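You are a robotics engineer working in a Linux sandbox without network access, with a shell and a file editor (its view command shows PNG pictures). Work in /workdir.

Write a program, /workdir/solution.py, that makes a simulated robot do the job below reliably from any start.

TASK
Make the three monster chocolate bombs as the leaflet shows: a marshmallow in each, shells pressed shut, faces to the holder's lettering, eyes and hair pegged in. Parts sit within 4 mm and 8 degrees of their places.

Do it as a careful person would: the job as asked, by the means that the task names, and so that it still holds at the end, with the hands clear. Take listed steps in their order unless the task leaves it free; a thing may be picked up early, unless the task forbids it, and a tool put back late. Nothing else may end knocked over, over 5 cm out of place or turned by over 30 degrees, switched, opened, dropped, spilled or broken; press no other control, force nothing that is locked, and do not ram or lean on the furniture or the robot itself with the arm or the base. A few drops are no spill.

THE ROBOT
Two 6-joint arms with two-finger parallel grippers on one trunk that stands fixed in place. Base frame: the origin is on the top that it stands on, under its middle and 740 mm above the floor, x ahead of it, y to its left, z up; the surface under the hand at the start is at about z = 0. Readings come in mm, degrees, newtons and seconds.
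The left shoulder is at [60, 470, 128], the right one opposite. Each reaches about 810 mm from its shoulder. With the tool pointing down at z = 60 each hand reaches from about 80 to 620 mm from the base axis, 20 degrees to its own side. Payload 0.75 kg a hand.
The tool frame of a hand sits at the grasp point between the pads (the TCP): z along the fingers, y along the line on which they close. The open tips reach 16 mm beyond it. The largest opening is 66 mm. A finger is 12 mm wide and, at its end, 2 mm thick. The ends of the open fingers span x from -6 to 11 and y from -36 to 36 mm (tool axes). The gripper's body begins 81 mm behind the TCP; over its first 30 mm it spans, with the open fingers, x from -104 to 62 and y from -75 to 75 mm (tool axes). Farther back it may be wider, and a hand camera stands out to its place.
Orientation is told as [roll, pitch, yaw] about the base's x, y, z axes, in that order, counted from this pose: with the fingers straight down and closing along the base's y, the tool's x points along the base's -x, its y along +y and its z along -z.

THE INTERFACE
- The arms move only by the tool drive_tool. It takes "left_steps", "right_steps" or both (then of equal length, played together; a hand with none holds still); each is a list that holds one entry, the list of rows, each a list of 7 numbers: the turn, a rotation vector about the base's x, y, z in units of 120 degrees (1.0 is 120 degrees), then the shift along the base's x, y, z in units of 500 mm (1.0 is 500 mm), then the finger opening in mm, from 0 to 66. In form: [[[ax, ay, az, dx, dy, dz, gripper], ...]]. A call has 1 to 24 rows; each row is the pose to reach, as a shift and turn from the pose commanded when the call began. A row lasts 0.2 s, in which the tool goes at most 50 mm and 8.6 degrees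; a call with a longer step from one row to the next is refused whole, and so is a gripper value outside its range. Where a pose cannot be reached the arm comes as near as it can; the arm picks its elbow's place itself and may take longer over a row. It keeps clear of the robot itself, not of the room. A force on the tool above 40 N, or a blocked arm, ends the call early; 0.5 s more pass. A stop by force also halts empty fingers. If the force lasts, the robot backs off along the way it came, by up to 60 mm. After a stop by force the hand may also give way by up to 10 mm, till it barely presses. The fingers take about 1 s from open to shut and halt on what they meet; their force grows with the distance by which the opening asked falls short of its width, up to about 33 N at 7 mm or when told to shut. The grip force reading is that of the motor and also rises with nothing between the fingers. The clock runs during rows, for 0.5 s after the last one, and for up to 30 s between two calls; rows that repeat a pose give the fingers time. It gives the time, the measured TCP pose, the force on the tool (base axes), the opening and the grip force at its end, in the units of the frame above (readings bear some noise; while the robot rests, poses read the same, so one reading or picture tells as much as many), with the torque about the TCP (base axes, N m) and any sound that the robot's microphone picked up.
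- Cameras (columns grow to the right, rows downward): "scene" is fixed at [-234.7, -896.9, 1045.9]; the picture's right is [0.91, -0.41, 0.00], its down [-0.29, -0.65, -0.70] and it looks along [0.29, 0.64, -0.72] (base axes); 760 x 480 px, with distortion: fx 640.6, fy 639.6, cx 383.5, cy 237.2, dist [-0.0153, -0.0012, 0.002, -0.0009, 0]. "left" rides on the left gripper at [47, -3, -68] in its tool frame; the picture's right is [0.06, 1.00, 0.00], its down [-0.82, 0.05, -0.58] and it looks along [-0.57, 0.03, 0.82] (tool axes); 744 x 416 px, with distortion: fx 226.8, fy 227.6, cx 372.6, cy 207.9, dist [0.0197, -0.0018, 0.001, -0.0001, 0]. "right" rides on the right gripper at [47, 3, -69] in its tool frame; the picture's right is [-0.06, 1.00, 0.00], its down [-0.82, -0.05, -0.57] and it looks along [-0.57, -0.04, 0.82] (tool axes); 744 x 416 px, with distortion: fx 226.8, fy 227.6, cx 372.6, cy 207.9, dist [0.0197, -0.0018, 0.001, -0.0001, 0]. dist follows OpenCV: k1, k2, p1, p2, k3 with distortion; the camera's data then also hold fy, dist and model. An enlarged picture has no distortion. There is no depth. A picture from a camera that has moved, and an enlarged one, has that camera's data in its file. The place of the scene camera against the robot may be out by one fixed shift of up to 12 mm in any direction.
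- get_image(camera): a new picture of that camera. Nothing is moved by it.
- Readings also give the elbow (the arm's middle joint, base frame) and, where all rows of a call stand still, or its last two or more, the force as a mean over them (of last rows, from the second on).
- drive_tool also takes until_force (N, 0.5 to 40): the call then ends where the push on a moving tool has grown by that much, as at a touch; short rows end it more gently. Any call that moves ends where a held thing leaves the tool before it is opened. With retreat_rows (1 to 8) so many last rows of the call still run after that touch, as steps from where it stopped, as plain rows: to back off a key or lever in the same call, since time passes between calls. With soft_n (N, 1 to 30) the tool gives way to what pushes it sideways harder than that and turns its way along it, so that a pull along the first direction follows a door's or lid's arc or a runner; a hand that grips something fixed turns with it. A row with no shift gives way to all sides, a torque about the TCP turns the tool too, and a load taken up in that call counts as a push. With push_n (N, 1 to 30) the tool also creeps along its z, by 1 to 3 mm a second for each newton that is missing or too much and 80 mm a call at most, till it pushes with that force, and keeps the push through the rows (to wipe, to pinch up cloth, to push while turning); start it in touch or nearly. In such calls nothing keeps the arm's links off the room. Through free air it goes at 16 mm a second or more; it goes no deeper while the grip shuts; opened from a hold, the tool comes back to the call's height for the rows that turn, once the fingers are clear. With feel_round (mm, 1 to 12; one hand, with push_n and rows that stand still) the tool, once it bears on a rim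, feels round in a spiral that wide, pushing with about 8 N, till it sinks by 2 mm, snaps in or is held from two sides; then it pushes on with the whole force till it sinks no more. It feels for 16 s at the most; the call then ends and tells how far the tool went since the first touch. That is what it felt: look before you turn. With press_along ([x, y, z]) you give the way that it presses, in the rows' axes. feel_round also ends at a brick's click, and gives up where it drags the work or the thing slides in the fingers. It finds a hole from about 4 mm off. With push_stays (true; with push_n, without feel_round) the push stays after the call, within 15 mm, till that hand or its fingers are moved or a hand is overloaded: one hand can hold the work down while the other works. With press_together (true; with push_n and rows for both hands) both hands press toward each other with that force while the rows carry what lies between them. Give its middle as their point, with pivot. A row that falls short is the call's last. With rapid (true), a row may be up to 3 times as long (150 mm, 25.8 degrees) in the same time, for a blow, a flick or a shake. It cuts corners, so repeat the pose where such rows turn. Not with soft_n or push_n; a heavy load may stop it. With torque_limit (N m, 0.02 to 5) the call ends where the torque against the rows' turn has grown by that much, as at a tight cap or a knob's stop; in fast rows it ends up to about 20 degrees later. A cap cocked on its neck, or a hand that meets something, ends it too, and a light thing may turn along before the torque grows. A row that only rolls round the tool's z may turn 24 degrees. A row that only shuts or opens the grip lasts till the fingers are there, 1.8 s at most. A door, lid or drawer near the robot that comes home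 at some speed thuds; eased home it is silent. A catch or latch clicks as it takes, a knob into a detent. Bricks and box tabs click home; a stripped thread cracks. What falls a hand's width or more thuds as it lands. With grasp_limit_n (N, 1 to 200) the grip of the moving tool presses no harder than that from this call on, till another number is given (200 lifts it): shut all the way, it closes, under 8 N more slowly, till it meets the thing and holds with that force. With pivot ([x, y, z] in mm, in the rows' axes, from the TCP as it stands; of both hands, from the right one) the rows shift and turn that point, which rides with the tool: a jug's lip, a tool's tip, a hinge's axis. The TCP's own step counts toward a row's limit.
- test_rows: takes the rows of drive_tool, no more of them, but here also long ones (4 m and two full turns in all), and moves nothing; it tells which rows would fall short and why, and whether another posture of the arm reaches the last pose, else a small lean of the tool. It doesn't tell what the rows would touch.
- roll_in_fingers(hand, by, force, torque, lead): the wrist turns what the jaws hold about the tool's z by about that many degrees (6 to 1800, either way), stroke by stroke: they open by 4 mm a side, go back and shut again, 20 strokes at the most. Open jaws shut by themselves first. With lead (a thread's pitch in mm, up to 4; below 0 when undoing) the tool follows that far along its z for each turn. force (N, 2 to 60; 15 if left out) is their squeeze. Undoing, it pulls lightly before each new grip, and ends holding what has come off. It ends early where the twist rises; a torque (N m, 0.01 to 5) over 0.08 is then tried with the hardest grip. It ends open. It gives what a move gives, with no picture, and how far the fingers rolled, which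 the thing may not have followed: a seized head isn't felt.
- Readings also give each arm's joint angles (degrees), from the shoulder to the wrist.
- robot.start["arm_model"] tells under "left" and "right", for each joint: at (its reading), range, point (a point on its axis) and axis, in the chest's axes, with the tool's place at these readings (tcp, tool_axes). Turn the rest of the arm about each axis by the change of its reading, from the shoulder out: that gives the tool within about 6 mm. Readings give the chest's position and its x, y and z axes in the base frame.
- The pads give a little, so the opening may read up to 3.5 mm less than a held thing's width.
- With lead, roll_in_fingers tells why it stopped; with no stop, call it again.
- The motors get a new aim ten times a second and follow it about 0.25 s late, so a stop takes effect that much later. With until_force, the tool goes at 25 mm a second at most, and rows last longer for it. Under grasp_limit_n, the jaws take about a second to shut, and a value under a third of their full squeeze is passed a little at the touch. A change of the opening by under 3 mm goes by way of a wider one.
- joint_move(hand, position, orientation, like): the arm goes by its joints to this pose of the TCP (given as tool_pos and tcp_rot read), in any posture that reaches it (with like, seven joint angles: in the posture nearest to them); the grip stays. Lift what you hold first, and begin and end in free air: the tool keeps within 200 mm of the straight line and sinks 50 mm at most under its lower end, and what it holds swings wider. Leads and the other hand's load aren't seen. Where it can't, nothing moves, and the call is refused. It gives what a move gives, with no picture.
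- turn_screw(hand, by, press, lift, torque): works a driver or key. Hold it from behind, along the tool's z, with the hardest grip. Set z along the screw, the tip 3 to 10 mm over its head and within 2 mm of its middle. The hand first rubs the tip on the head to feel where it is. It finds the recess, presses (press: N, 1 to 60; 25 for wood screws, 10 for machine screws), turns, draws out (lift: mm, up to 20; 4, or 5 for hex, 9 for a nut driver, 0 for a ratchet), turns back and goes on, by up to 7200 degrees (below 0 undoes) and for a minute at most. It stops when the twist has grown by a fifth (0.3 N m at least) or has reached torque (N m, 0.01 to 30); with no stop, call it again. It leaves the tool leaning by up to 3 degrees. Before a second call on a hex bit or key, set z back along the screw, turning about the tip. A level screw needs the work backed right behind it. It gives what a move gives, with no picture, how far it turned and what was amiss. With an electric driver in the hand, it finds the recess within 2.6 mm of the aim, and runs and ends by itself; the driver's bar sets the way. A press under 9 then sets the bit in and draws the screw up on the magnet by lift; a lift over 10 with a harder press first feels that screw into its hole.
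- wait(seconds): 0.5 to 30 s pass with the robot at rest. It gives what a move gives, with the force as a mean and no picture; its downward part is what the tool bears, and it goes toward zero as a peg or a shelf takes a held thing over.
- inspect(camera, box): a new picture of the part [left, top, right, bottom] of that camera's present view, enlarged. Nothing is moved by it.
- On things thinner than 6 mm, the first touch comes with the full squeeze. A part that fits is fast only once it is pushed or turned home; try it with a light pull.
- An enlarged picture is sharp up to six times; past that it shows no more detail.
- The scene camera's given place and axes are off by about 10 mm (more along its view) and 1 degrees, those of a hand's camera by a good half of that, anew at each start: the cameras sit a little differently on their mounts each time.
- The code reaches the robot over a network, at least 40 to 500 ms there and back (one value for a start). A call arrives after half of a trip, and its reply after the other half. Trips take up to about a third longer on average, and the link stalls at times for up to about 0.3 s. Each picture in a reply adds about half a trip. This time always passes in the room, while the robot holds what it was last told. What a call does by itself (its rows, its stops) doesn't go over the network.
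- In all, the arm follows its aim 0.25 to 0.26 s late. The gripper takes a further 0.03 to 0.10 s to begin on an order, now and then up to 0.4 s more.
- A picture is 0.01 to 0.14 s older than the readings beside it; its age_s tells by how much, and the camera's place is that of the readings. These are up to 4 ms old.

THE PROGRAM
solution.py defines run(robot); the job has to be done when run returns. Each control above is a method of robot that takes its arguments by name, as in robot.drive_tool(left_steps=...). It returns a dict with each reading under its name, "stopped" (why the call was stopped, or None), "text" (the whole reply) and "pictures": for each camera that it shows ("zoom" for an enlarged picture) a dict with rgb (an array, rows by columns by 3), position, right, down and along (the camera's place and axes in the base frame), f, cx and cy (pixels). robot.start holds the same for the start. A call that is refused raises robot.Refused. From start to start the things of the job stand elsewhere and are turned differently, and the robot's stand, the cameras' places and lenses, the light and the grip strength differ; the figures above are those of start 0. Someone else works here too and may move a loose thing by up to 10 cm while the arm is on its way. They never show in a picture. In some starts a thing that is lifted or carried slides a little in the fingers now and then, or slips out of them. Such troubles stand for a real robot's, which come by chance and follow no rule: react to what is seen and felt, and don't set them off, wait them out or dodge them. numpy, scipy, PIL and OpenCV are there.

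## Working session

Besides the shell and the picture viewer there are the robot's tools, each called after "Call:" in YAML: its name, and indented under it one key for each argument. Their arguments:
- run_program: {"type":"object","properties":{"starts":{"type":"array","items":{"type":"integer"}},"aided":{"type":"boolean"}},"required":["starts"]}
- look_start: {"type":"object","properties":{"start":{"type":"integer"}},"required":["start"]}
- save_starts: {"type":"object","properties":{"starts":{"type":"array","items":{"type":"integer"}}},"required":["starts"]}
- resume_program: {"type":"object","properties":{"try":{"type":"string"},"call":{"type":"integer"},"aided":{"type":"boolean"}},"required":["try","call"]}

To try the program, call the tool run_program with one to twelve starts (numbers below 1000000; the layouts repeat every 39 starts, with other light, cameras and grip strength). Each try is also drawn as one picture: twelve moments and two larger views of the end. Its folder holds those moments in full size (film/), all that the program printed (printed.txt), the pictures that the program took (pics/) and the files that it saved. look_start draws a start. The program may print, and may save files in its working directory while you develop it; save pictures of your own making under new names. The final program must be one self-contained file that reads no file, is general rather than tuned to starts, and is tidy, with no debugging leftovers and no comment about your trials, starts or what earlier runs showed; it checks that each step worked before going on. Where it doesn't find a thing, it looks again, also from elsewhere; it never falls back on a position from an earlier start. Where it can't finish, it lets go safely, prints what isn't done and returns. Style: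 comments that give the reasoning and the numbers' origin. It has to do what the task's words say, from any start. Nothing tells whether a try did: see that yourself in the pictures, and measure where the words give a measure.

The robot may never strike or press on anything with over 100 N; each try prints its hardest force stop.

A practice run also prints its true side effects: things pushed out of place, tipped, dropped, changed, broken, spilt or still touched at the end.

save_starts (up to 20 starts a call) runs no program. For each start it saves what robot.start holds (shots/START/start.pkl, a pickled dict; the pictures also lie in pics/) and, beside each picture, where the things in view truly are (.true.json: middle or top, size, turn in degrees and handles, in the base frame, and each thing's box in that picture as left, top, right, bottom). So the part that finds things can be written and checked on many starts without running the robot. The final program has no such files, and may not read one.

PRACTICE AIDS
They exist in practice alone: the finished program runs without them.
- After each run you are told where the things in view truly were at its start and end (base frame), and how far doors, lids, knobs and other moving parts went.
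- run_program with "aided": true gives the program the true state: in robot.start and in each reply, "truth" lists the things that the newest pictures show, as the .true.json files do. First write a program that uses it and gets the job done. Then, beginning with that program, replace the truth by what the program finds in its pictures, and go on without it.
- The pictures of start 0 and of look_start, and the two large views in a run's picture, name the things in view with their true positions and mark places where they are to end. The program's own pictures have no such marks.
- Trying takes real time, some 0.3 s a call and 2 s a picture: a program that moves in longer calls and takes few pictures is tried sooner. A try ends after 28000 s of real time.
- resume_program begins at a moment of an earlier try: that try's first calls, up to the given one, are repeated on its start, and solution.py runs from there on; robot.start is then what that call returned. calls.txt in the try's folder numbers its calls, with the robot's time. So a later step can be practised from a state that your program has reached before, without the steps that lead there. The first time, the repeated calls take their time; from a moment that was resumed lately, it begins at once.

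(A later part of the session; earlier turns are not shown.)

```bash
cd /workdir && wc -l src/*.py && cat src/j_job.py
```

```text
   112 src/a_geom.py
   266 src/b_arm.py
   229 src/c_view.py
   173 src/d_shapes.py
   121 src/dev_log.py
   148 src/e_calib.py
    66 src/f_world.py
   209 src/g_find.py
   211 src/h_plan.py
   213 src/i_scout.py
   447 src/j_job.py
  2195 total


# ---------------------------------------------------------------- the job

# The shells snap shut at 5 to 10 N; the press is repeated harder if that is not heard.
PRESSES = (12, 17, 22)
# The fingertips go this much deeper round a face than the planning, which keeps them clear of the ground.
SINK = 2.3
# Where a peg is tried next if it meets no hole, along and across the camera's line of sight.
PECKS = np.array([[0, 0], [0, 0], [1.7, 0], [-1.7, 0], [0, 1.5], [0, -1.5]])


def recipe(world):
    """The seats of all parts, in the leaflet's order of steps."""
    # A shell's x is where the mouth goes: toward the lettering, on the holder's -y side.
    bowls = [Seat(world, BOWLS[colour], HOLDER, shift(case + 2.3 * Z) @ turn(Z, -90), 4) for colour, case in zip(COLOURS, CASES)]
    fillings = [Seat(world, MARSHMALLOWS, bowl, shift(9 * Z)) for bowl in bowls]
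    faces = [Seat(world, FACES[colour], bowl, shift(BOWL_HEIGHT * Z), LIP, TOUCH) for colour, bowl in zip(COLOURS, bowls)]
    pegs = [Seat(world, kind, face, shift(socket - PEG_LENGTH * Z), PEG_LENGTH, TOUCH)
            for kind, sockets in ((EYES, SOCKETS[:2]), (TUFTS, SOCKETS[2:])) for face in faces for socket in sockets]
    return bowls + fillings + faces + pegs


class Job(Scout):
    """Fills the seats one by one.

    A step that fails raises Trouble and leaves notes for recover(): leads are places where a
    lost part may be, and doubted is a base that did not look as expected.
    """

    def __init__(self, robot):
        super().__init__(robot)
        self.seats, self.leads = recipe(self.world), []
        self.carrier = self.taken_at = self.doubted = self.vouched = None
        self.upset = False

    def loose(self, kind):
        return [part for part in self.world.parts if part.kind.stands_for is kind and all(part is not seat.part for seat in self.seats)]

    def seats_on(self, base):
        return [seat for seat in self.seats if seat.base is base]

    def lose(self, part, why, foot=None):
        """Forget a part that is not where it should be, and note where to look for it."""
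        point = part.centre
        point[2] = SPOT_HEIGHT + (self.world.floor(point[None])[0] if foot is None else foot)
        self.leads.append(Spot(part.kind.family, point, 1))
        self.world.parts.remove(part)
        self.held = None
        return Trouble(f'the {part.kind.name} {why}')

    # ------------------------------------------------------------ checking

    def match(self, base, view, lean=1.5):
        """Refit a slab, or the shell in a seat with the parts on it masked. False if it is not there."""
        if not isinstance(base, Seat):
            slabs = self.world.slabs
            T, agreement = fit(base, slabs[base], [view], (3, 2, 1.5, 1), np.array([2, 2, 0.3, 0.01, 0.01, 0.2]))
            if agreement > 0.5:
                slabs[base] = shift([*T[:2, 3], slabs[base][2, 3]]) @ turn(Z, heading(T[:3, 0]))
            return agreement > 0.5
        shell, clear = base.part, view.clear.copy()
        filled = [seat for seat in self.seats_on(base) if seat.part]
        for seat in filled:
            view.hide(apply(seat.part.pose, seat.kind.shape.points), 1)
        upright = tipped_to(shift((base.pose[2, 3] - shell.pose[2, 3]) * Z) @ shell.pose, Z)
        T, agreement = refit(shell.kind, upright, view, [2, 2, 1], [lean, lean, 4] if shell.kind.faced else [0.5, 0.5, 0.01])
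        view.clear = clear
        if sound(shell.kind, agreement):
            for seat in filled:
                seat.part.pose = T @ inverse(shell.pose) @ seat.part.pose
            shell.pose = T
        return sound(shell.kind, agreement)

    def recheck(self, seat):
        """Look with free hands at a seated shell, and see which pegs a face really has."""
        shell, views = seat.part, []
        top = apply(shell.pose, [(shell.kind.top + 12) * Z])[0]
        for _ in range(3):
            views.append(self.look_from(top, 12, views, apply(shell.pose, shell.kind.bounds * [1.1, 1.1, 1.5]), 160))
            if self.match(seat, views[-1], 4):
                break
        else:
            return False
        for socket in self.seats_on(seat) * shell.kind.faced:
            filled = upright_in(socket, views[-1])
            if socket.part and not filled:
                print('Trouble:', self.lose(socket.part, 'is not straight in its socket', socket.pose[2, 3] + 4))
                socket.part = None
            elif filled and not socket.part:
                self.world.parts = [part for part in self.world.parts if norm(place(part.pose) - place(socket.pose)) > 7]
                self.world.parts.append(Part(socket.kind, socket.pose))
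                socket.take(self.world.parts[-1])
        return True

    def settle_doubt(self, base):
        """Find out what has become of a slab or a seated shell; the holder may have been moved."""
        if base is BOARD:
            self.find_slab(BOARD)
        elif base is HOLDER or not self.recheck(base):
            move = self.find_slab(HOLDER)
            for seat in self.seats:
                if seat.part:
                    seat.part.pose = move @ seat.part.pose
            if base is not HOLDER and not self.recheck(base) and not any(seat.part for seat in self.seats_on(base)):
                part, base.part = base.part, None
                raise self.lose(part, 'has left its place', base.pose[2, 3] + base.kind.foot)
        self.vouched = base

    # ------------------------------------------------------------ picking

    def plan(self, goal):
        """The first leg toward filling a seat.

        Like parts are shared out among the like seats so that few need a detour, which counts as 12.
        """
        parts = self.loose(goal.kind)
        seats = [goal] + [seat for seat in self.seats if seat.kind is goal.kind and seat is not goal and not seat.part and self.ready(seat)]
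        legs = [[first_leg(self.world, self.arms, part, seat, False) for part in parts] for seat in seats[:len(parts)]]
        costs = np.minimum([[leg.cost for leg in row] for row in legs], 12)
        # Easy parts go first, which makes room round the others.
        costs[0] *= 1.1
        leg = legs[0][linear_sum_assignment(costs)[1][0]]
        for part in sorted(parts, key=lambda part: part is not leg.part):
            if leg.cost > (8 if part is leg.part else 99):
                leg = first_leg(self.world, self.arms, part, goal, True)
        if not np.isfinite(leg.cost):
            raise self.lose(parts[0], 'cannot be taken as it seems to lie')
        return leg

    def grasp(self, arm, part, tool):
        """Come down on a part and close the fingers. False if they do not hold its width."""
        # A face is held by its form only below its rim, so the fingers go nearly to the ground.
        tool = shift(-SINK * part.kind.faced * Z) @ tool
        arm.descend(tool, 1.3)
        if arm.above(tool) < -2.5:
            # A joint has broken free of its friction and let the hand sink too deep.
            arm.descend(tool, 1.3)
        if arm.above(tool) < 5:
            arm.grip(0, grasp_limit_n=part.kind.force)
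        part.hold = inverse(arm.pose) @ part.pose
        part.hold[1, 3] -= apply(part.hold, [part.kind.middle])[0, 1]
        if self.holding(arm, part):
            return True
        arm.grip(opening_for(part.kind))
        return False

    @staticmethod
    def holding(arm, part):
        """The pads give, so the gap reads up to 3.5 mm less than the width."""
        return -5.5 < arm.gap - part.kind.width < 2

    def pick(self, leg):
        """Take a part as planned, having looked once more where it is."""
        part, arm, kind = leg.part, leg.arm, leg.part.kind
        foot = apply(part.pose, kind.shape.points)[:, 2].min()
        self.travel(arm, arm.reach(shift(HOVER * Z) @ part.pose @ leg.grasp), opening_for(kind), part)
        if not follow(part, self.look(arm, apply(part.pose, kind.bounds * 1.35))):
            raise self.lose(part, 'is no longer where it was', foot)
        if not self.grasp(arm, part, part.pose @ leg.grasp):
            raise self.lose(part, 'was not between the fingers as it should be', foot)
        self.held, self.carrier, self.taken_at, arm.snapped = part, arm, arm.pose, False
        self.rise(arm)

    def put_back(self):
        """Return the held part to where it came from, to be looked at anew; unless it has fallen."""
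        part, arm = self.held, self.carrier
        arm.grip(0)
        if not self.holding(arm, part):
            part.pose = arm.pose @ part.hold
            self.lose(part, 'has slipped')
            return
        self.rise(arm, 15)
        self.travel(arm, arm.reach(shift(HOVER * Z) @ self.taken_at), part=part)
        arm.descend(self.taken_at, 2)
        arm.grip(opening_for(part.kind))
        self.lose(part, 'was put back', apply(part.pose, part.kind.shape.points)[:, 2].min())

    # ------------------------------------------------------------ placing

    def cheapest(self, arm, tools, opening, part, degrees=100):
        """The least awkward of these tool poses; turning the hand by so many degrees costs 1."""
        turns = norm(rotation_between(arm.pose, tools))
        costs = working_costs(self.world, arm, tools, opening, part) + turns / degrees
        if not np.isfinite(costs.min()):
            self.world.mishaps.append(tools[turns.argmin()])
            raise Trouble(f'the hand finds no room for its work on the {part.kind.name}')
        return tools[costs.argmin()]

    def tool_for(self, arm, seat, degrees):
        """A tool pose that puts the held part on its seat; a round part may take any spin."""
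        part, spins = self.held, np.zeros(1)
        if not part.kind.faced:
            spins = level_spins(seat.pose, 7.5) + 90 - heading(part.hold[1, :3])
        target = seat.pose @ turn(Z, spins)
        if part.kind is MARSHMALLOWS:
            target = np.r_[target, target @ shift(2 * part.kind.middle) @ turn(turn(Z, heading(part.hold[1, :3]))[:3, 0], 180)]
        # At the end of its reach the hand may have to leave the part a little aslant; it settles when let go.
        for slants in ([0], [-4, 4], [-9, 9] if seat.base is MAT else [-6, 6]):
            holds = shift(place(part.hold)) @ turn(Y, slants) @ shift(-place(part.hold)) @ part.hold
            with suppress(Trouble):
                return self.cheapest(arm, np.concatenate(target @ inverse(holds)[:, None]), opening_for(part.kind, True), part, degrees)
        raise Trouble(f'the hand finds no way to put the {part.kind.name} down')

    def stand_off(self, arm, tool, seat):
        """A posture above a tool pose, drawn back till the camera sees the seat clear of the held part."""
        part = self.held
        tools = shift((HOVER + seat.entry - 6) * Z - np.arange(0, 61, 4)[:, None] * unit(tool[:3, 0] * [1, 1, 0])) @ tool
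        points = np.r_[HAND_BODY, finger_points(arm.gap), apply(part.hold, part.kind.bounds)]
        able = (arm.leeway(arm.solve(tools)) > 0) & (self.world.clearance(apply(tools, points), [part]).min(1) > 5)
        held, placed = (apply(T @ part.hold, [part.kind.middle])[..., 0, :] - place(arm.mount) for T in (np.eye(4), inverse(tools) @ tool))
        apart = heading(placed[:, [2, 0]]) - heading(held[[2, 0]])
        return arm.reach(tools[np.argmin(abs(apart - (11.5 + 0.26 * part.kind.width)) + 99 * ~able + 0.01 * np.arange(len(tools)))])

    def surroundings(self, seat):
        """Points that a picture should hold to show a seat and what it belongs to."""
        if isinstance(seat.base, Seat):
            return apply(seat.base.part.pose, seat.base.kind.bounds * 1.1)
        return apply(seat.pose, ring(20 if seat.base is MAT else 65, 0, 12))

    def line_up(self, arm, seat):
        """Bring the held part near a seat, look how it is held and where the seat is; returns the tool's goal."""
        part = self.held
        for _ in range(2):
            tool = self.tool_for(arm, seat, 100)
            self.travel(arm, self.stand_off(arm, tool, seat), part=part)
            view = self.look(arm, np.r_[apply(arm.pose @ part.hold, part.kind.bounds * 1.2), self.surroundings(seat)])
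            if not self.holding(arm, part) or not check_hold(part, view):
                raise Trouble(f'the {part.kind.name} is not in the fingers as it was')
            view.hide(apply(view.tool @ part.hold, part.kind.shape.points), 1)
            if seat.base is not MAT and not self.match(seat.base, view) and seat.base is not self.vouched:
                self.doubted = seat.base
                self.world.mishaps.append(tool)
                raise Trouble(f'the place for the {part.kind.name} is not as it was')
            tool = self.tool_for(arm, seat, 8)
            # What the camera has measured holds only for nearly the same posture.
            if norm(rotation_between(arm.pose, tool)) < 12:
                break
        return tool

    def lead_in(self, arm, seat):
        """Lower the held part into its seat. If it lands on the rim, lift it, look and try again."""
        for tries, peck in enumerate(PECKS[:None if seat.kind.pegged else 3]):
            tool = self.line_up(arm, seat)
            tool = shift(unit(tool[:3, :2].T * [1, 1, 0]).T @ peck) @ tool
            if seat.force:
                arm.descend(shift((seat.entry + 2) * Z) @ tool, 0.7)
                arm.bear_down(tool, seat.force)
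            else:
                arm.descend(tool, 1.0)
            # Heights are good to 2 mm, seldom worse; a peg on the rim stands 8 mm too high.
            if arm.snapped or arm.above(tool) < (2.5 if seat.kind.pegged and not tries else 4.2 + SINK * seat.kind.faced):
                return
            self.rise(arm)
        self.world.mishaps.append(tool)
        self.doubted = None if seat.base is MAT else seat.base
        raise Trouble(f'the {seat.kind.name} does not go in')

    def put(self, arm, seat):
        """Set the held part on a seat, let go, and look whether it has stayed there."""
        part, kind = self.held, self.held.kind
        self.lead_in(arm, seat)
        arm.grip(opening_for(kind, True))
        self.held, part.pose = None, seat.pose
        self.rise(arm)
        part.shut = arm.snapped and kind.faced
        view = self.look(arm, np.r_[apply(part.pose, kind.bounds * 1.35), self.surroundings(seat)])
        if kind.pegged and isinstance(seat.base, Seat):
            if not covered(seat, view):
                self.doubted = seat.base
                raise self.lose(part, 'did not stay in its socket', seat.pose[2, 3] + 4)
        elif not follow(part, view) and not part.shut:
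            raise self.lose(part, 'did not stay as it was put', apply(part.pose, kind.shape.points)[:, 2].min())
        if kind is MARSHMALLOWS and isinstance(seat.base, Seat):
            view.hide(apply(part.pose, kind.shape.points), 1)
            self.match(seat.base, view)

    def tip_over(self, arm, seat):
        """Let an overturned shell go where it can fall upright; it then has to be found anew."""
        part = self.held
        tool = self.tool_for(arm, seat, 100)
        self.travel(arm, arm.reach(shift(HOVER * Z) @ tool), part=part)
        arm.descend(tool, 3)
        arm.grip(OPEN)
        self.rise(arm)
        # It rolls on by about its radius, the way that its axis swings.
        part.pose = shift(place(seat.pose) - SHELL * axis_of(seat.pose) * [1, 1, 0])
        self.lose(part, 'was let go')

    def working_arm(self, tools, opening, part):
        """The arm and the tool pose, out of these, that suit best."""
        costs = [working_costs(self.world, arm, tools, opening, part).min() + self.parked(arm) for arm in self.arms]
        arm = self.arms[np.argmin(costs)]
        return arm, self.cheapest(arm, tools, opening, part)

    def press_shut(self, face, seat):
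        """Press on a face's crown with the closed fingertips till the shells are heard to snap."""
        for force in PRESSES:
            if face.shut:
                break
            turns = downward(*grid(np.arange(0, 360, 15), np.arange(-30, 31, 10)).T)
            arm, tool = self.working_arm(shift(place(face.pose) + (SHELL + 0.5) * Z) @ turns @ shift(-TIP), 2, face)
            self.travel(arm, arm.reach(shift(HOVER * Z) @ tool), 2)
            before = place(face.pose)
            if not follow(face, self.look(arm, apply(face.pose, face.kind.bounds * 1.2))):
                self.world.mishaps.append(tool)
                continue
            tool, arm.snapped = shift(place(face.pose) - before) @ tool, False
            arm.descend(shift(3 * Z) @ tool, 1.0)
            arm.bear_down(tool, force)
            self.rise(arm)
            # Shells that sit flush after the hardest press have snapped unheard.
            face.shut = arm.snapped or (force == PRESSES[-1] and place(face.pose)[2] < place(seat.pose)[2] + 1.5)
        return face.shut

    def straighten(self, seat):
        """Turn a finished bomb in its case till it faces the lettering; the pegs tend to turn it."""
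        face = seat.part
        for _ in range(5):
            if not self.recheck(seat):
                self.settle_doubt(seat)
            target = seat.base.pose @ seat.offset
            off, turns = (place(face.pose) - place(target)) * [1, 1, 0], rotation_between(target, face.pose)
            if abs(turns[2]) < 3 and norm(turns[:2]) < 5.5 and norm(off) < 3.5:
                return True
            arm, tool = self.working_arm(face.pose @ grasps(face.kind, np.arange(0, 360, 15)), OPEN, face)
            grasp = inverse(face.pose) @ tool
            self.travel(arm, arm.reach(shift(HOVER * Z) @ tool), OPEN)
            self.match(seat, self.look(arm, apply(face.pose, face.kind.bounds * 1.3)), 4)
            if self.grasp(arm, face, face.pose @ grasp):
                # It is barely lifted, so that it cannot fall.
                spot = place(face.pose) - off * (norm(off) > 2.5) + Z
                arm.drive([arm.reach(shift(spot - place(target)) @ target @ inverse(face.hold))], pace=0.15, push=0)
                move = arm.pose @ face.hold @ inverse(face.pose)
                arm.grip(OPEN)
                for part in [face] + [socket.part for socket in self.seats_on(seat) if socket.part]:
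                    part.pose = move @ part.pose
            self.rise(arm)
        return False

    # ------------------------------------------------------------ the course of the work

    def recover(self):
        """After any trouble: free the hand, take it clear, and look for whatever is in doubt."""
        if self.held:
            self.put_back()
        for arm in self.arms:
            if self.upset and not self.parked(arm):
                self.rise(arm)
        self.upset = False
        if self.doubted:
            base, self.doubted = self.doubted, None
            self.settle_doubt(base)
        while self.leads:
            lead = self.leads.pop()
            if self.lacking(lead.family):
                self.examine(lead)
            if self.lacking(lead.family):
                self.take_stock(self.views_round(lead.point), lead.point)

    def advance(self, goal):
        """One step toward filling a seat: accept a part that sits there, look for one, or move one."""
        if goal.part or not self.ready(goal):
            return
        parts = self.loose(goal.kind)
        there = next((part for part in parts if part.shut or goal.holds(part)), None)
        if there and (not goal.kind.faced or self.press_shut(there, goal)):
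            goal.take(there)
            self.vouched = None
        elif parts:
            leg = self.plan(goal)
            tool = leg.part.pose @ leg.grasp
            try:
                self.pick(leg)
                (self.tip_over if leg.part.kind.rights_at else self.put)(leg.arm, leg.seat)
            except Trouble:
                self.world.mishaps.append(tool)
                raise
        else:
            # One of the loose parts may have been taken for something else, so start afresh.
            for kind in KINDS:
                if kind.family == goal.kind.family and self.rounds:
                    self.world.parts = [part for part in self.world.parts if part not in self.loose(kind)]
            self.search_all()

    def ready(self, seat):
        """Whether the earlier steps on this seat's bomb are done."""
        if not isinstance(seat.base, Seat):
            return True
        return bool(seat.base.part) and (not seat.kind.faced or bool(self.seats_on(seat.base)[0].part))

    def attempt(self, step, *arguments):
        """Do a step with free hands and fresh knowledge; report any trouble and leave it to the next.

        A ValueError comes from a fit that has nothing to go on.
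        """
        try:
            self.recover()
            return step(*arguments)
        except (Trouble, ValueError) as trouble:
            print('Trouble:', trouble)
            self.upset = True

    def build(self):
        """Fill all seats in order, then true up the bombs. Returns what is left undone."""
        faces, crooked = [seat for seat in self.seats if seat.kind.faced], []
        for _ in range(3):
            for seat in self.seats:
                for _ in range(12):
                    if not seat.part and self.ready(seat) and (self.rounds < 5 or self.leads or self.loose(seat.kind)):
                        self.attempt(self.advance, seat)
            crooked = [seat for seat in faces if seat.part and not self.attempt(self.straighten, seat)]
            if all(seat.part for seat in self.seats) and not crooked:
                break
        return ([f'one {seat.kind.name} is not in place' for seat in self.seats if not seat.part]
                + [f'the {seat.kind.name} is not seen to sit straight' for seat in crooked])

    def leave(self):
        """Let go of anything still held, low down, and fold both arms away."""
        with suppress(Trouble):
            if self.held:
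                self.put_back()
        with suppress(Trouble):
            if self.held:
                self.carrier.descend(shift((self.taken_at[2, 3] - self.carrier.pose[2, 3]) * Z) @ self.carrier.pose, 9)
                self.carrier.grip(OPEN)
        for arm in self.arms:
            with suppress(Trouble):
                self.park(arm)

    def work(self):
        """Do the whole job. Returns what is left undone."""
        while self.rounds < 3:
            views = self.attempt(self.calibrate)
            if views:
                self.attempt(self.take_stock, views)
                self.sought = KINDS + OVERTURNED
                return self.build()
            self.rounds += 1
        return ['the holder was not found, so nothing is built']


def run(robot):
    job = Job(robot)
    undone = job.work()
    job.leave()
    print('Not done: ' + '; '.join(undone) if undone else 'All three bombs are made.')
```

```bash
cd /workdir && cat src/g_find.py
```

```text
# ---------------------------------------------------------------- finding the parts

# A spot's point lies this high above whatever the part rests on.
SPOT_HEIGHT = 9.0
Spot = namedtuple('Spot', 'family point strength')


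def oddities(view, world):
    """Where a picture differs from the bare surfaces: one map for each family, and where it tells."""
    surface = np.zeros(view.clear.shape, np.uint8)

    def paint(points, label):
        # Cut at the plane just before the camera, so that corners behind it do no harm.
        points = np.linspace(points[:, None], points[None], 12).reshape(-1, 3)
        points = points[view.local(points)[:, 2] > 25]
        if len(points) > 2:
            cv2.fillConvexPoly(surface, cv2.convexHull(np.int32(np.round(view.project(points)))), label)

    paint(grid(*TABLE.T + [-12, 12], [0]), 1)
    for label, shape in enumerate((MAT, BOARD, HOLDER), 2):
        paint(apply(world.slabs[shape], box(*shape.size[:2], -shape.size[2], 0)), label)
    paint(apply(world.slabs[LEAFLET], box(*LEAFLET.size[:2] + 8, -6, 0)), 0)
    for T, solids in ((np.eye(4), ROBOT), (world.slabs[HOLDER], PAPER_CASES)):
        for x, y, z, radius, wide, high, _ in solids:
            paint(apply(T, lathe((radius + wide + 3, z - high), (radius + wide + 3, z + high), count=12, centre=(x, y))), 0)
    paint(apply(world.slabs[HOLDER], LETTERING), 0)
    for part in world.parts:
        paint(apply(part.pose, part.kind.bounds), 0)
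    surface *= cv2.erode(view.clear, np.ones((3, 3)))
    change = np.stack([view.channel(tuple(weights)) for weights in np.eye(3)], -1)
    for label in range(5):
        if (surface == label).any():
            change[surface == label] -= np.median(change[surface == label], 0) if label else change[surface == 0]
    # Lamps and soft shadows vary slowly; a wide median takes them out and leaves small things.
    slow = (cv2.medianBlur(np.uint8(np.clip(change * 100 + 128, 0, 255)), 61) - 128.0) / 100
    # Against the blue mat even grey looks warm, by about 0.45.
    tints = {colour: np.clip((change @ TINTS[colour] - 0.45 * (colour == 'orange') * (surface == 2)) / 0.3 - 0.9, 0, 1)
             for colour in COLOURS}
    plain = 1 - np.max(list(tints.values()), 0)
    change = change - np.clip(slow, -0.35, 0.35)
    # The wooden board is as red as a white part, but less blue by about 0.45 and darker by 0.25.
    white = np.where(surface == 3, np.minimum(change @ BLUE / 0.2, change @ LIGHT / 0.11), change @ WHITE / 0.14)
    maps = dict(tints, white=np.clip(white - 0.6, 0, 1) * plain, dark=np.clip(change @ DARK / 0.3 - 1, 0, 1) * plain)
    return {family: np.float32(image) for family, image in maps.items()}, np.uint8(surface > 0)


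def find_spots(views, world):
    """Places that look like a part from most views that cover them. Known parts are left out."""
    step = 2
    xs, ys = (np.arange(low, high, step) for low, high in TABLE.T)
    points = grid(xs, ys, [0])
    points[:, 2] = world.floor(points) + SPOT_HEIGHT
    points = points.reshape(len(xs), len(ys), 3)
    sums, weight = {}, np.zeros(points.shape[:2])
    for view in views:
        maps, tells = oddities(view, world)
        pixels = view.project(points)
        # Steep, near views count most; beyond 60 degrees things hide one another.
        steep = np.maximum((view.pose[2, 3] - points[..., 2]) / norm(points - place(view.pose)) - 0.45, 0)
        share = steep * sample(tells, pixels, cv2.INTER_NEAREST)
        weight += share
        for family, image in maps.items():
            sums[family] = sums.get(family, 0) + share * sample(image, pixels)
    spots, free = [], np.ones(weight.shape, bool)
    for family in ('green', 'purple', 'orange', 'dark', 'white'):
        radius, sure = (SHELL, 0.3) if family in COLOURS else (7, 0.35 if family == 'white' else 0.6)
        disc = np.float32(cv2.getStructuringElement(cv2.MORPH_ELLIPSE, (int(2 * radius / step) | 1,) * 2))
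        strength = cv2.filter2D(sums[family] / (weight + 0.03) * free, -1, disc / disc.sum())
        while strength.max() > 0.7 * sure:
            point = points.reshape(-1, 3)[strength.argmax()]
            # A marshmallow is wider than the disc: take the middle of the strong patch.
            point = points[(norm(points - point) < 13) & (strength > 0.85 * strength.max())].mean(0)
            spots.append(Spot(family, point, strength.max()))
            # Only a sure spot keeps the other families off its place.
            if strength.max() > sure:
                free &= norm(points - point) > radius + 5
            strength[norm(points - point) < radius + 21] = 0
    return spots


def lying(kind, point, tilt, direction):
    """The pose of a part that rests on a top at this point, its axis tilted toward direction."""
    T = turn(Z, direction) @ turn(Y, tilt) @ shift(-kind.middle)
    lowest = apply(T, np.r_[kind.shape.points, [kind.foot * Z]])[:, 2].min()
    return shift(point - lowest * Z) @ T


def turn_face(T, views, most_tilt):
    """Turn a face about its dome's centre till its bores, mouth and scar fall on dark places."""
    tilts = grid(*[np.arange(-most_tilt, most_tilt + 1, 3)] * 2, [0])
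    turns = (turn(tilts[norm(tilts) <= most_tilt])[:, None] @ turn(Z, np.arange(0, 360, 4))).reshape(-1, 4, 4)
    marks = np.r_[np.repeat(SOCKETS - 0.6 * Z, 2, 0), MOUTH[::4], SCAR[1::2]]
    points, scores = apply(shift(place(T)) @ turns, marks), 0
    for view in views:
        scale = view.f / norm(place(T) - place(view.pose))
        fine, coarse = (cv2.GaussianBlur(view.channel(DARK), (0, 0), blur * scale) for blur in (0.7, 3))
        darkness = np.tanh((fine - coarse) / 0.2) * view.clear
        facing = angle(points - place(T), place(view.pose) - points) < 80
        scores = scores + (sample(darkness, view.project(points)) * facing).mean(1)
    return shift(place(T)) @ turns[np.argmax(scores)]


def identify(kinds, point, views, world):
    """Try these kinds of one family in every way that they can rest near a point.

    Returns (merit, kind, pose) for the best fit of each kind and tilt, the best first. The merit
    is by how much more of its edges agree than is usual for the kind.
    """
    shell = kinds[0].family in COLOURS
    steps = [np.arange(-15, 15.1, 2.5) if shell else np.arange(-10.5, 10.6, 1.5)] * 2
    floors = list(np.unique(world.floor(point + np.r_[[[0, 0, 0]], ring(25 if shell else 10, 0, 8)])))
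    # It may also sit in a bottom shell, lean in a face's socket, or stand in a hole of the board.
    perched = int(point[2] - SPOT_HEIGHT > floors[-1] + 4)
    floors += [point[2] - SPOT_HEIGHT] * perched
    floors += [floors[-1] - PEG_LENGTH] * int(not shell and floors[-1] == world.slabs[BOARD][2, 3])
    found = []
    for kind in kinds:
        for tilt in kind.rests + (20, 36) * perched * kind.pegged:
            turns = [0] if tilt in (0, 180) else np.arange(0, 360, 30 if shell else 20)
            tries = [search(kind.shape, lying(kind, np.r_[point[:2], floor], tilt, 0), views, steps, turns, 2.2 if shell else 1.3,
                            kind.middle) for floor in floors]
            found.append((*max(tries, key=lambda result: result[1]), kind, tilt))
    best, results = max(result[1] for result in found), []
    for T, score, kind, tilt in found:
        # A face's score is low till its marks are turned into place.
        if score < best - 0.3 and not kind.faced:
            continue
        # Only shells and lying parts are free to lean; the height is that of the top they rest on.
        lean = 12 if shell else 0.5 if tilt in (0, 180) else 8
        spread = np.array([4, 4, 4 if shell else 0.7 + 2 * perched, lean, lean, 15])
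        if kind.faced:
            T, _ = fit(DOMES[kind.family], T, views, (5, 3, 2, 1), spread, slack=0.4)
            T = turn_face(T, views, 45)
        T, agreement = fit(kind.shape, T, views, (4, 2, 1.5, 1, 0.7) if shell else (2, 1.5, 1, 0.7), spread, slack=0.4)
        results.append((agreement - kind.usual, kind, T))
    return sorted(results, key=lambda result: -result[0])


def spread_in(T, shifts, turns):
    """A covariance, in base axes, from spreads along and about the axes of frame T."""
    axes = np.kron(np.eye(2), T[:3, :3])
    return axes @ np.diag(np.square([*shifts, *turns])) @ axes.T


def refit(kind, T, view, shifts, turns, axes=None):
    """Match a part near pose T in one close view. Returns its pose and how well it agrees.

    shifts and turns say how far off it may be, along and about the given axes or its own.
    """
    reach = np.arange(-4, 4.1) * min(max(shifts[:2]) / 2, 1)
    start, _ = search(kind.shape, T, [view], [reach] * 2, np.arange(-2, 3) * turns[2] if kind.faced else [0], 1.0)
    spread = spread_in(T if axes is None else axes, shifts, turns)
    return fit(kind.shape, start, [view], (2, 1.5, 1, 0.7), spread, prior=T)


def sound(kind, agreement):
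    return agreement > kind.usual - 0.27


def follow(part, view):
    """Refit a part that should be resting where it was. False if it is gone or lies differently."""
    kind, T, turns, axes = part.kind, part.pose, [5, 5, 5 if part.kind.faced else 0.01], None
    tilt = angle(axis_of(T), Z)
    rest = 90 * round(tilt / 90)
    if kind.width < 30 and abs(tilt - rest) < 6:
        # A slim part that stands or lies on a flat top is exactly upright or level, whichever way it points.
        T = tipped_to(T @ shift(kind.middle), axis_of(turn(Z, heading(axis_of(T))) @ turn(Y, rest))) @ shift(-kind.middle)
        turns, axes = [0.7, 0.7, 5 if rest == 90 else 0.01], np.eye(4)
    T, agreement = refit(kind, T, view, [3, 3, 1.5], turns, axes)
    if sound(kind, agreement):
        part.pose = T
    return sound(kind, agreement)


def check_hold(part, view):
    """Refit how a part sits between the fingers, where it can only slide and turn along the pads."""
    def match(slide, pitch):
        moved = shift(TIP + slide * Z) @ turn(Y, pitch) @ shift(-TIP) @ part.hold
        return refit(part.kind, view.tool @ moved, view, [2, 0.4, 2], [1.5, 4, 2], view.tool)

    T, agreement = match(0, 0)
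    if agreement < part.kind.usual - 0.12:
        # A poor match may mean that it has slid; that is believed only if it matches clearly better.
        slid, better = max((match(*change) for change in grid([0, 4], np.arange(-20, 21, 10))), key=lambda result: result[1])
        T, agreement = (slid, better) if better > agreement + 0.1 else (T, agreement)
    if sound(part.kind, agreement):
        part.hold = inverse(view.tool) @ T
    return sound(part.kind, agreement)


def covered(seat, view):
    """Whether a peg's head hides its socket: there the picture lacks the colour of the dome."""
    face = seat.base.part
    tint = TINTS[face.kind.family]
    skin = apply(face.pose, lathe((21, 17.5), (25, 11.5), count=24))
    skin = skin[view.sees(skin) & (angle(skin - place(face.pose), place(view.pose) - skin) < 70)]
    if len(skin) < 5:
        return False
    head = view.values(tint, apply(seat.pose, lathe((3.5, PEG_LENGTH + 2), (4.5, PEG_LENGTH + 2), count=16)))
    return np.median(head) < 0.55 * np.median(view.values(tint, skin))


def upright_in(seat, view):
    """Whether a peg stands straight in its socket: from above, the rim of its head is centred there."""
    rim = Shape([ring(7.4, 15)], tuple(np.negative(TINTS[seat.base.kind.family])), 1.0)
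    T, _ = search(rim, seat.pose, [view], [np.arange(-6, 6.1, 0.5)] * 2, [0], 1.0)
    return covered(seat, view) and norm(place(T) - place(seat.pose)) < 2
```

```bash
cd /workdir && cat src/a_geom.py src/b_arm.py src/f_world.py
```

```text
"""Builds three monster chocolate bombs with two soft arms and their hand cameras.

Lengths are in mm, angles in degrees, forces in N. A pose is a 4 x 4 matrix in the base frame.
"""
from collections import namedtuple
from contextlib import suppress

import cv2
import numpy as np
from scipy.optimize import least_squares, linear_sum_assignment
from scipy.spatial.transform import Rotation

X, Y, Z = np.eye(3)


class Trouble(Exception):
    """A step did not work out; the caller may look again and retry it."""


# ---------------------------------------------------------------- geometry

def norm(v):
    return np.linalg.norm(v, axis=-1)


def unit(v):
    return np.asarray(v, float) / np.maximum(norm(v), 1e-9)[..., None]


def angle(a, b):
    return np.degrees(np.arccos(np.clip((unit(a) * unit(b)).sum(-1), -1, 1)))


def wrap(degrees):
    return (degrees + 180) % 360 - 180


def shift(p):
    """The pose(s) that only move by p."""
    p = np.asarray(p, float)
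    T = np.broadcast_to(np.eye(4), p.shape[:-1] + (4, 4)).copy()
    T[..., :3, 3] = p
    return T


def turn(axis, degrees=1.0):
    """The pose(s) that only turn, by the rotation vector axis * degrees."""
    v = np.radians(np.asarray(degrees, float)[..., None] * axis)
    T = shift(0 * v)
    T[..., :3, :3] = Rotation.from_rotvec(v.reshape(-1, 3)).as_matrix().reshape(v.shape + (3,))
    return T


def inverse(T):
    return np.linalg.inv(T)


def place(T):
    return T[..., :3, 3]


def axis_of(T):
    return T[..., :3, 2]


def apply(T, points):
    """Points (n x 3) given in the frame(s) T, told in the outer frame."""
    return np.asarray(points, float) @ np.swapaxes(T[..., :3, :3], -1, -2) + T[..., None, :3, 3]


def rotation_between(A, B):
    return Rotation.from_matrix(B[..., :3, :3] @ np.swapaxes(A[..., :3, :3], -1, -2)).as_rotvec(degrees=True)


def twist_between(A, B):
    return np.r_[place(B) - place(A), rotation_between(A, B)]


def leverage(levers, normals):
    """How far points move along their normals per mm of shift and per degree of turn."""
    return np.c_[normals, np.radians(np.cross(levers, normals))]


def nudged(T, twist):
    """T moved by twist[:3] and turned about its own origin by twist[3:], both in base axes."""
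    return shift(place(T) + twist[:3]) @ turn(twist[3:]) @ shift(-place(T)) @ T


def tipped_to(T, direction):
    """T turned about its origin, the shortest way, till its z runs along direction."""
    hinge = np.cross(axis_of(T), direction)
    hinge = unit(hinge) if norm(hinge) > 1e-6 else T[:3, 0]
    return nudged(T, np.r_[0, 0, 0, hinge * angle(axis_of(T), direction)])


def heading(v):
    return np.degrees(np.arctan2(v[..., 1], v[..., 0]))


def downward(yaw, pitch=0.0):
    """Tool turn with the fingers down; a positive pitch swings the camera over them."""
    return turn(Z, yaw) @ turn(Y, np.add(pitch, 180))


def ring(radius, height, count=48, centre=(0, 0)):
    a = np.arange(count) * 2 * np.pi / count
    return np.c_[centre[0] + radius * np.cos(a), centre[1] + radius * np.sin(a), np.full(count, height)]


def grid(*axes):
    return np.stack(np.meshgrid(*axes, indexing='ij'), -1).reshape(-1, len(axes)).astype(float)


# ---------------------------------------------------------------- the arms

# Link lengths as robot.start["arm_model"] gives them.
UPPER_ARM = np.array([59.5, 0, 300])
FOREARM = 300.0
WRIST_TO_TCP = 199.85
# Joint ranges less room for lag; elbow and wrist also stay off their stretched positions.
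JOINT_LOW = np.array([-150, -98, 25, -120, 14, -166])
JOINT_HIGH = np.array([150, 65, 165, 120, 120, 166])
# Measured on the arm: degrees that a joint yields per N m, and that friction holds it back.
COMPLIANCE = np.array([0.6, 0.2, 0.2, 1.0, 0.8, 1.0])
FRICTION = np.array([0.2, 0.5, 0.42, 0.13, 0.17, 0.3])
SAG_SHARE = 0.7
OPEN = 66.0
# Friction alone shows as up to 4 N in the upward force of a free descent; this much is a touch.
TOUCH = 6.0
# The middle of the fingers' ends in the tool frame, as the hand camera shows them.
TIP = np.array([3.5, 0, 16.0])


class Chain:
    """Kinematics of one arm. A posture is its six joint angles; the third of the seven read is fixed."""

    def __init__(self, hand):
        self.side = -1 if hand == 'left' else 1
        self.base = shift([60.0, -470.0 * self.side, 128.0])

    def frames(self, q):
        """The frames of the six joints and of the tool, for one or many postures."""
        q = np.moveaxis(np.asarray(q, float), -1, 0)
        steps = (self.base @ turn(Z, self.side * q[0]), turn(Y, q[1]),
                 shift(UPPER_ARM) @ turn(Y, q[2]), shift(FOREARM * Z) @ turn(Z, self.side * q[3]),
                 turn(Y, q[4]), turn(Z, self.side * q[5]), shift(WRIST_TO_TCP * Z))
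        frames = [steps[0]]
        for step in steps[1:]:
            frames.append(frames[-1] @ step)
        return frames

    def forward(self, q):
        return self.frames(q)[-1]

    def solve(self, T):
        """The elbow-up posture(s) for tool pose(s) T; NaN where out of reach."""
        T = inverse(self.base) @ T
        wrist = place(T) - WRIST_TO_TCP * axis_of(T)
        span, upper = norm(wrist), norm(UPPER_ARM)
        waist, slope = heading(wrist), angle(wrist, Z)
        with np.errstate(invalid='ignore'):
            at_shoulder = np.degrees(np.arccos((upper**2 + span**2 - FOREARM**2) / (2 * upper * span)))
            at_wrist = np.degrees(np.arccos((FOREARM**2 + span**2 - upper**2) / (2 * FOREARM * span)))
        lift, fore = slope - at_shoulder - angle(UPPER_ARM, Z), slope + at_wrist
        M = turn(Y, -np.nan_to_num(fore)) @ turn(Z, -waist) @ T
        return np.stack([self.side * waist, lift, fore - lift, self.side * heading(axis_of(M)),
                         angle(axis_of(M), Z), self.side * heading(M[..., 2, :2] * [-1, 1])], -1)

    def leeway(self, q):
        """Degrees to the nearest joint limit; below 0 where the posture is not to be had."""
        return np.nan_to_num(np.minimum(q - JOINT_LOW, JOINT_HIGH - q).min(-1), nan=-99)

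    def jacobian(self, q, point=None):
        """Shift of a point (default: the TCP) and turn of the tool per degree of each joint."""
        frames = self.frames(q)
        point = place(frames[-1]) if point is None else point
        axes = np.array([F[:3, 1] if j in (1, 2, 4) else self.side * F[:3, 2] for j, F in enumerate(frames[:6])])
        levers = point - np.array([place(F) for F in frames[:6]])
        return np.c_[np.radians(np.cross(axes, levers)), axes].T

    def give(self, q, point, force):
        """Degrees by which each joint yields to a force at a point."""
        return COMPLIANCE * (np.degrees(self.jacobian(q, point)[:3].T) @ force) / 1000

    def sag(self, q):
        """Yield under the weights of upper arm, forearm and hand (N, fitted to the readings)."""
        frames = self.frames(q)
        weights = ((1, 0.7 * UPPER_ARM, 8), (2, 170 * Z, 8.3), (5, [-15, 0, 75], 8.8))
        return SAG_SHARE * sum(self.give(q, apply(frames[j], [at])[0], -weight * Z) * (np.arange(6) <= j)
                               for j, at, weight in weights)


class Arm(Chain):
    """The true arm, with moves that allow for its sag and friction.

    self.told is the arm that the readings describe; the true one differs by its joints' zero
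    errors, the place of its base and the mount of its camera, which are all calibrated.
    """

    def __init__(self, robot, hand):
        super().__init__(hand)
        self.robot, self.hand, self.told = robot, hand, Chain(hand)
        self.zero_error = np.zeros(6)
        self.take(robot.start)
        self.told_mount = inverse(self.told.forward(self.read)) @ camera_pose(robot.start['pictures'][hand])
        self.mount = self.finger_mount = self.told_mount
        self.opening = float(np.clip(self.gap, 0, OPEN))
        self.aim = self.read - self.sag(self.read)
        self.bias, self.lead = np.zeros((2, 6))
        self.snapped = False
        self.lens = robot.start['pictures'][hand]

    def take(self, reply):
        """Keep the readings. The TCP's place is read finer than the joints, so it refines them."""
        q = np.delete(reply[self.hand + '_joint angles'], 2)
        J = self.told.jacobian(q)[:3]
        miss = reply[self.hand + '_tool_pos'] - place(self.told.forward(q))
        self.read = q + J.T @ np.linalg.solve(J @ J.T + np.eye(3), miss)
        self.gap = reply[self.hand + '_finger_gap']
        self.force = np.array(reply.get(self.hand + '_mean force') or reply[self.hand + '_contact_force'])

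    @property
    def joints(self):
        return self.read + self.zero_error

    @property
    def pose(self):
        return self.forward(self.joints)

    @property
    def tip(self):
        return apply(self.pose, [TIP])[0]

    @property
    def touching(self):
        return self.force[2] > TOUCH

    def send(self, aims, opening=None, **options):
        """Drive through postures of the motors' aim, 24 rows a call, and listen for a snap."""
        self.opening = self.opening if opening is None else float(np.clip(opening, 0, OPEN))
        for first in range(0, len(aims), 24):
            start, poses = self.told.forward(self.aim), self.told.forward(aims[first:first + 24])
            rows = np.c_[rotation_between(start, poses) / 120, (place(poses) - place(start)) / 500,
                         np.full(len(poses), self.opening)]
            try:
                reply = self.robot.drive_tool(**{self.hand + '_steps': [rows.tolist()]}, **options)
            except self.robot.Refused as refusal:
                raise Trouble(f'a move was refused: {refusal}') from refusal
            self.take(reply)
            self.snapped |= any(line.startswith('heard') and 'snap' in line for line in reply['text'].splitlines())
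            # After a stop the robot takes the measured pose as its aim.
            self.aim = self.read.copy() if reply['stopped'] else np.array(aims[first:first + 24][-1])
            if reply['stopped']:
                raise Trouble(reply['stopped'])
            if 'out of reach' in reply['text']:
                # The robot's aim has stayed where the arm got to.
                self.aim = self.read - self.sag(self.read) + self.bias + self.lead
                raise Trouble(f'the {self.hand} arm fell short of a pose')

    def rows_through(self, aims, pace):
        """Rows from the present aim through these aims, easing in and out.

        At pace 1 a row goes 46 mm or 8 degrees, just inside what the robot accepts.
        """
        corners = np.array([self.aim, *aims])
        fine = np.concatenate([np.linspace(a, b, 24) for a, b in zip(corners, corners[1:])])
        poses = self.forward(fine)
        steps = np.maximum(norm(np.diff(place(poses), axis=0)) / 46,
                           norm(rotation_between(poses[:-1], poses[1:])) / 8)
        along = np.r_[0, np.cumsum(steps + 1e-9)] / pace
        count = int(np.ceil(along[-1]))
        speeds = np.r_[0.5, np.ones(count - 1), 0.5, 0.2] if along[-1] > 0.6 else np.ones(1)
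        stations = np.cumsum(speeds) / speeds.sum() * along[-1]
        return np.array([np.interp(stations, along, column) for column in fine.T]).T

    def drive(self, postures, opening=None, pace=1.0, push=None):
        """Go through true postures. push is the force with which the fingertips are to bear down.

        Each joint is aimed ahead by its sag and by its friction in the direction it is to go.
        What is left over after a free move is learnt as a bias for the next one.
        """
        before, aims = self.read, []
        lead = np.clip(self.aim - self.read + self.sag(self.read) - self.bias, -FRICTION, FRICTION)
        for q in np.array(postures) - self.zero_error:
            travel = q - before
            lead = np.clip(lead + 12 * FRICTION * travel, -FRICTION, FRICTION)
            aims.append(q - self.sag(q) + lead + self.bias)
            before = q
        if push:
            aims[-1] = aims[-1] + self.give(postures[-1], self.tip, -push * Z)
        rows, self.lead = self.rows_through(aims, pace), lead
        self.send(np.r_[rows, np.tile(rows[-1], (1 if push is None else 2, 1))], opening)
        if push is None and not self.touching:
            lag = self.aim - self.read + self.sag(self.read) - self.bias
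            expected = np.where(abs(travel) > 0.2, lead, np.clip(lag, -FRICTION, FRICTION))
            bias = self.bias + 0.75 * (lag - expected)
            # No joint is off by more than 3 degrees; any excess is an error in the aim as kept here.
            self.bias = np.clip(bias, -3, 3)
            self.aim = self.aim - (bias - self.bias)

    def reach(self, T):
        q = self.solve(T)
        if self.leeway(q) < -4:
            raise Trouble(f"a place is out of the {self.hand} arm's reach")
        return q

    def posture_near(self, T):
        """The posture for a tool pose close by, sparing the joints that move least exactly.

        Waist and roll make no short moves, and shoulder and elbow no short ones back. The other
        joints make up for them at the fingertips, at the price of a slight turn.
        """
        q = self.reach(T)
        back = (q - self.joints) * self.lead < 0
        still = (abs(q - self.joints) < 0.8) & [True, back[1], back[2], False, False, True]
        J = self.jacobian(q, apply(T, [TIP])[0]) * np.array([1, 1, 1, 0.3, 0.3, 0.3])[:, None]
        change = np.where(still, self.joints - q, 0)
        change[~still] = np.linalg.lstsq(J[:, ~still], -J @ change, rcond=None)[0]
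        return q + change

    def miss(self, T):
        return apply(T, [TIP])[0] - self.tip

    def above(self, T):
        return -self.miss(T)[2]

    def nudge(self, miss):
        """Make good a sideways miss of the fingertips with the wrist alone, which has the least friction."""
        wrist = [3, 4]
        J = self.jacobian(self.joints, self.tip)[:2, wrist]
        change = np.zeros(6)
        change[wrist] = np.clip(np.linalg.solve(J.T @ J + 0.3 * np.eye(2), J.T @ miss[:2]), -1.5, 1.5)
        turned = change * self.lead < 0
        ahead = np.where(turned, np.clip(6 * change, -1, 1) * FRICTION, 0)
        self.lead = self.lead + 2 * ahead
        self.send([self.aim + change + ahead] * 2)

    def descend(self, T, tolerance):
        """Come down onto a pose in ever shorter steps, each making good the last one's error.

        The first step ends straight down, so that all joints have taken up their friction in
        the right sense. A touch ends the descent.
        """
        self.drive([self.reach(shift(height * Z) @ T) for height in (25, 12.5)], pace=0.45)
        for height in (4.5, 0, 0):
            if not self.touching and self.above(T) > height + 1.3:
                self.drive([self.posture_near(shift(height * Z) @ T)], pace=0.12)
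        for _ in range(4):
            if not self.touching and norm(self.miss(T)[:2]) > tolerance:
                self.nudge(self.miss(T))
        self.ease()

    def bear_down(self, T, force):
        """Go down to a pose and up to 5 mm past it, till the hand bears with this force or a snap is heard."""
        push = 0
        for _ in range(12):
            height = self.above(T)
            if self.force[2] > force or push > force + 9 or height < -5 or self.snapped:
                break
            self.drive([self.posture_near(shift((height - np.clip(height, 0, 4)) * Z) @ T)], pace=0.1, push=push)
            push += 3 * (height - self.above(T) < 1.5)
        self.ease()

    def ease(self):
        """Stop pressing on whatever the hand touches."""
        if self.touching:
            self.drive([self.joints], pace=0.2, push=0)

    def grip(self, opening, **options):
        """Move only the fingers."""
        self.send([self.aim] * 3, opening, **options)


def camera_pose(picture):
    T = shift(picture['position'])
    T[:3, :3] = Rotation.from_matrix(np.transpose([picture[k] for k in ('right', 'down', 'along')])).as_matrix()
    return T



# ---------------------------------------------------------------- the room

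class Part:
    """A part and where it is. hold is its pose in the tool frame while a hand carries it."""

    def __init__(self, kind, pose):
        self.kind, self.pose, self.hold = kind, pose, None
        self.shut = False

    @property
    def centre(self):
        return apply(self.pose, [self.kind.middle])[0]


def outside(excess):
    """Signed distance from a box, given by how far a point lies beyond each pair of its walls."""
    return norm(np.maximum(excess, 0)) + np.minimum(excess.max(-1), 0)


def distance_to(solids, local):
    return np.min([outside(np.c_[abs(norm(local[:, :2] - (x, y)) - radius) - wide, abs(local[:, 2] - z) - high]) - rounding
                   for x, y, z, radius, wide, high, rounding in solids], 0)


# The robot's shoulders and middle pole, as wide as its own guard takes them (mapped with test_rows).
ROBOT = [solid(r, 0, h, (60, y)) for y in (-470, 470) for r, h in ((120, 92), (72, 200))] + [solid(58, 0, 66), solid(36, 0, 400)]
PAPER_CASES = [solid(29.5, 0, 16, centre[:2], hollow=25) for centre in CASES]
# The part of the table that the arms can reach.
TABLE = np.array([[20, -540], [590, 540]])


class World:
    """Where the flat things (slabs) and the parts are known to be.

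    spots are places yet to be examined; mishaps are tool poses at which something went wrong.
    """

    def __init__(self):
        self.slabs, self.parts, self.spots, self.mishaps = {}, [], [], []

    def floor(self, points):
        """Height of whatever flat top lies under these points."""
        height = np.zeros(np.shape(points)[:-1])
        for shape in (MAT, BOARD, HOLDER):
            T = self.slabs[shape]
            height[(abs(apply(inverse(T), points)[..., :2]) < shape.size[:2] / 2).all(-1)] = T[2, 3]
        return height

    def clearance(self, points, skip=()):
        """Distance of each point from the nearest obstacle, up to 40 mm."""
        flat = points.reshape(-1, 3)
        gaps = np.minimum(flat[:, 2], 40)
        for shape, T in self.slabs.items():
            near = flat[:, 2] < apply(T, shape.points)[:, 2].max() + 40
            local = apply(inverse(T), flat[near]) + shape.size[2] / 2 * Z
            gaps[near] = np.minimum(gaps[near], outside(abs(local) - shape.size / 2))
        things = [([s], np.eye(4), s[:3], norm(s[4:6])) for s in ROBOT]
        things += [(PAPER_CASES, self.slabs[HOLDER], place(self.slabs[HOLDER]), 100)] * (HOLDER in self.slabs)
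        things += [(part.kind.solids, part.pose, part.centre, part.kind.width / 2) for part in self.parts if part not in skip]
        for solids, T, centre, radius in things:
            near = np.flatnonzero(abs(flat[:, 1] - centre[1]) < radius + 40)
            near = near[norm(flat[near] - centre) < radius + 40]
            gaps[near] = np.minimum(gaps[near], distance_to(solids, apply(inverse(T), flat[near])))
        return gaps.reshape(points.shape[:-1])
```

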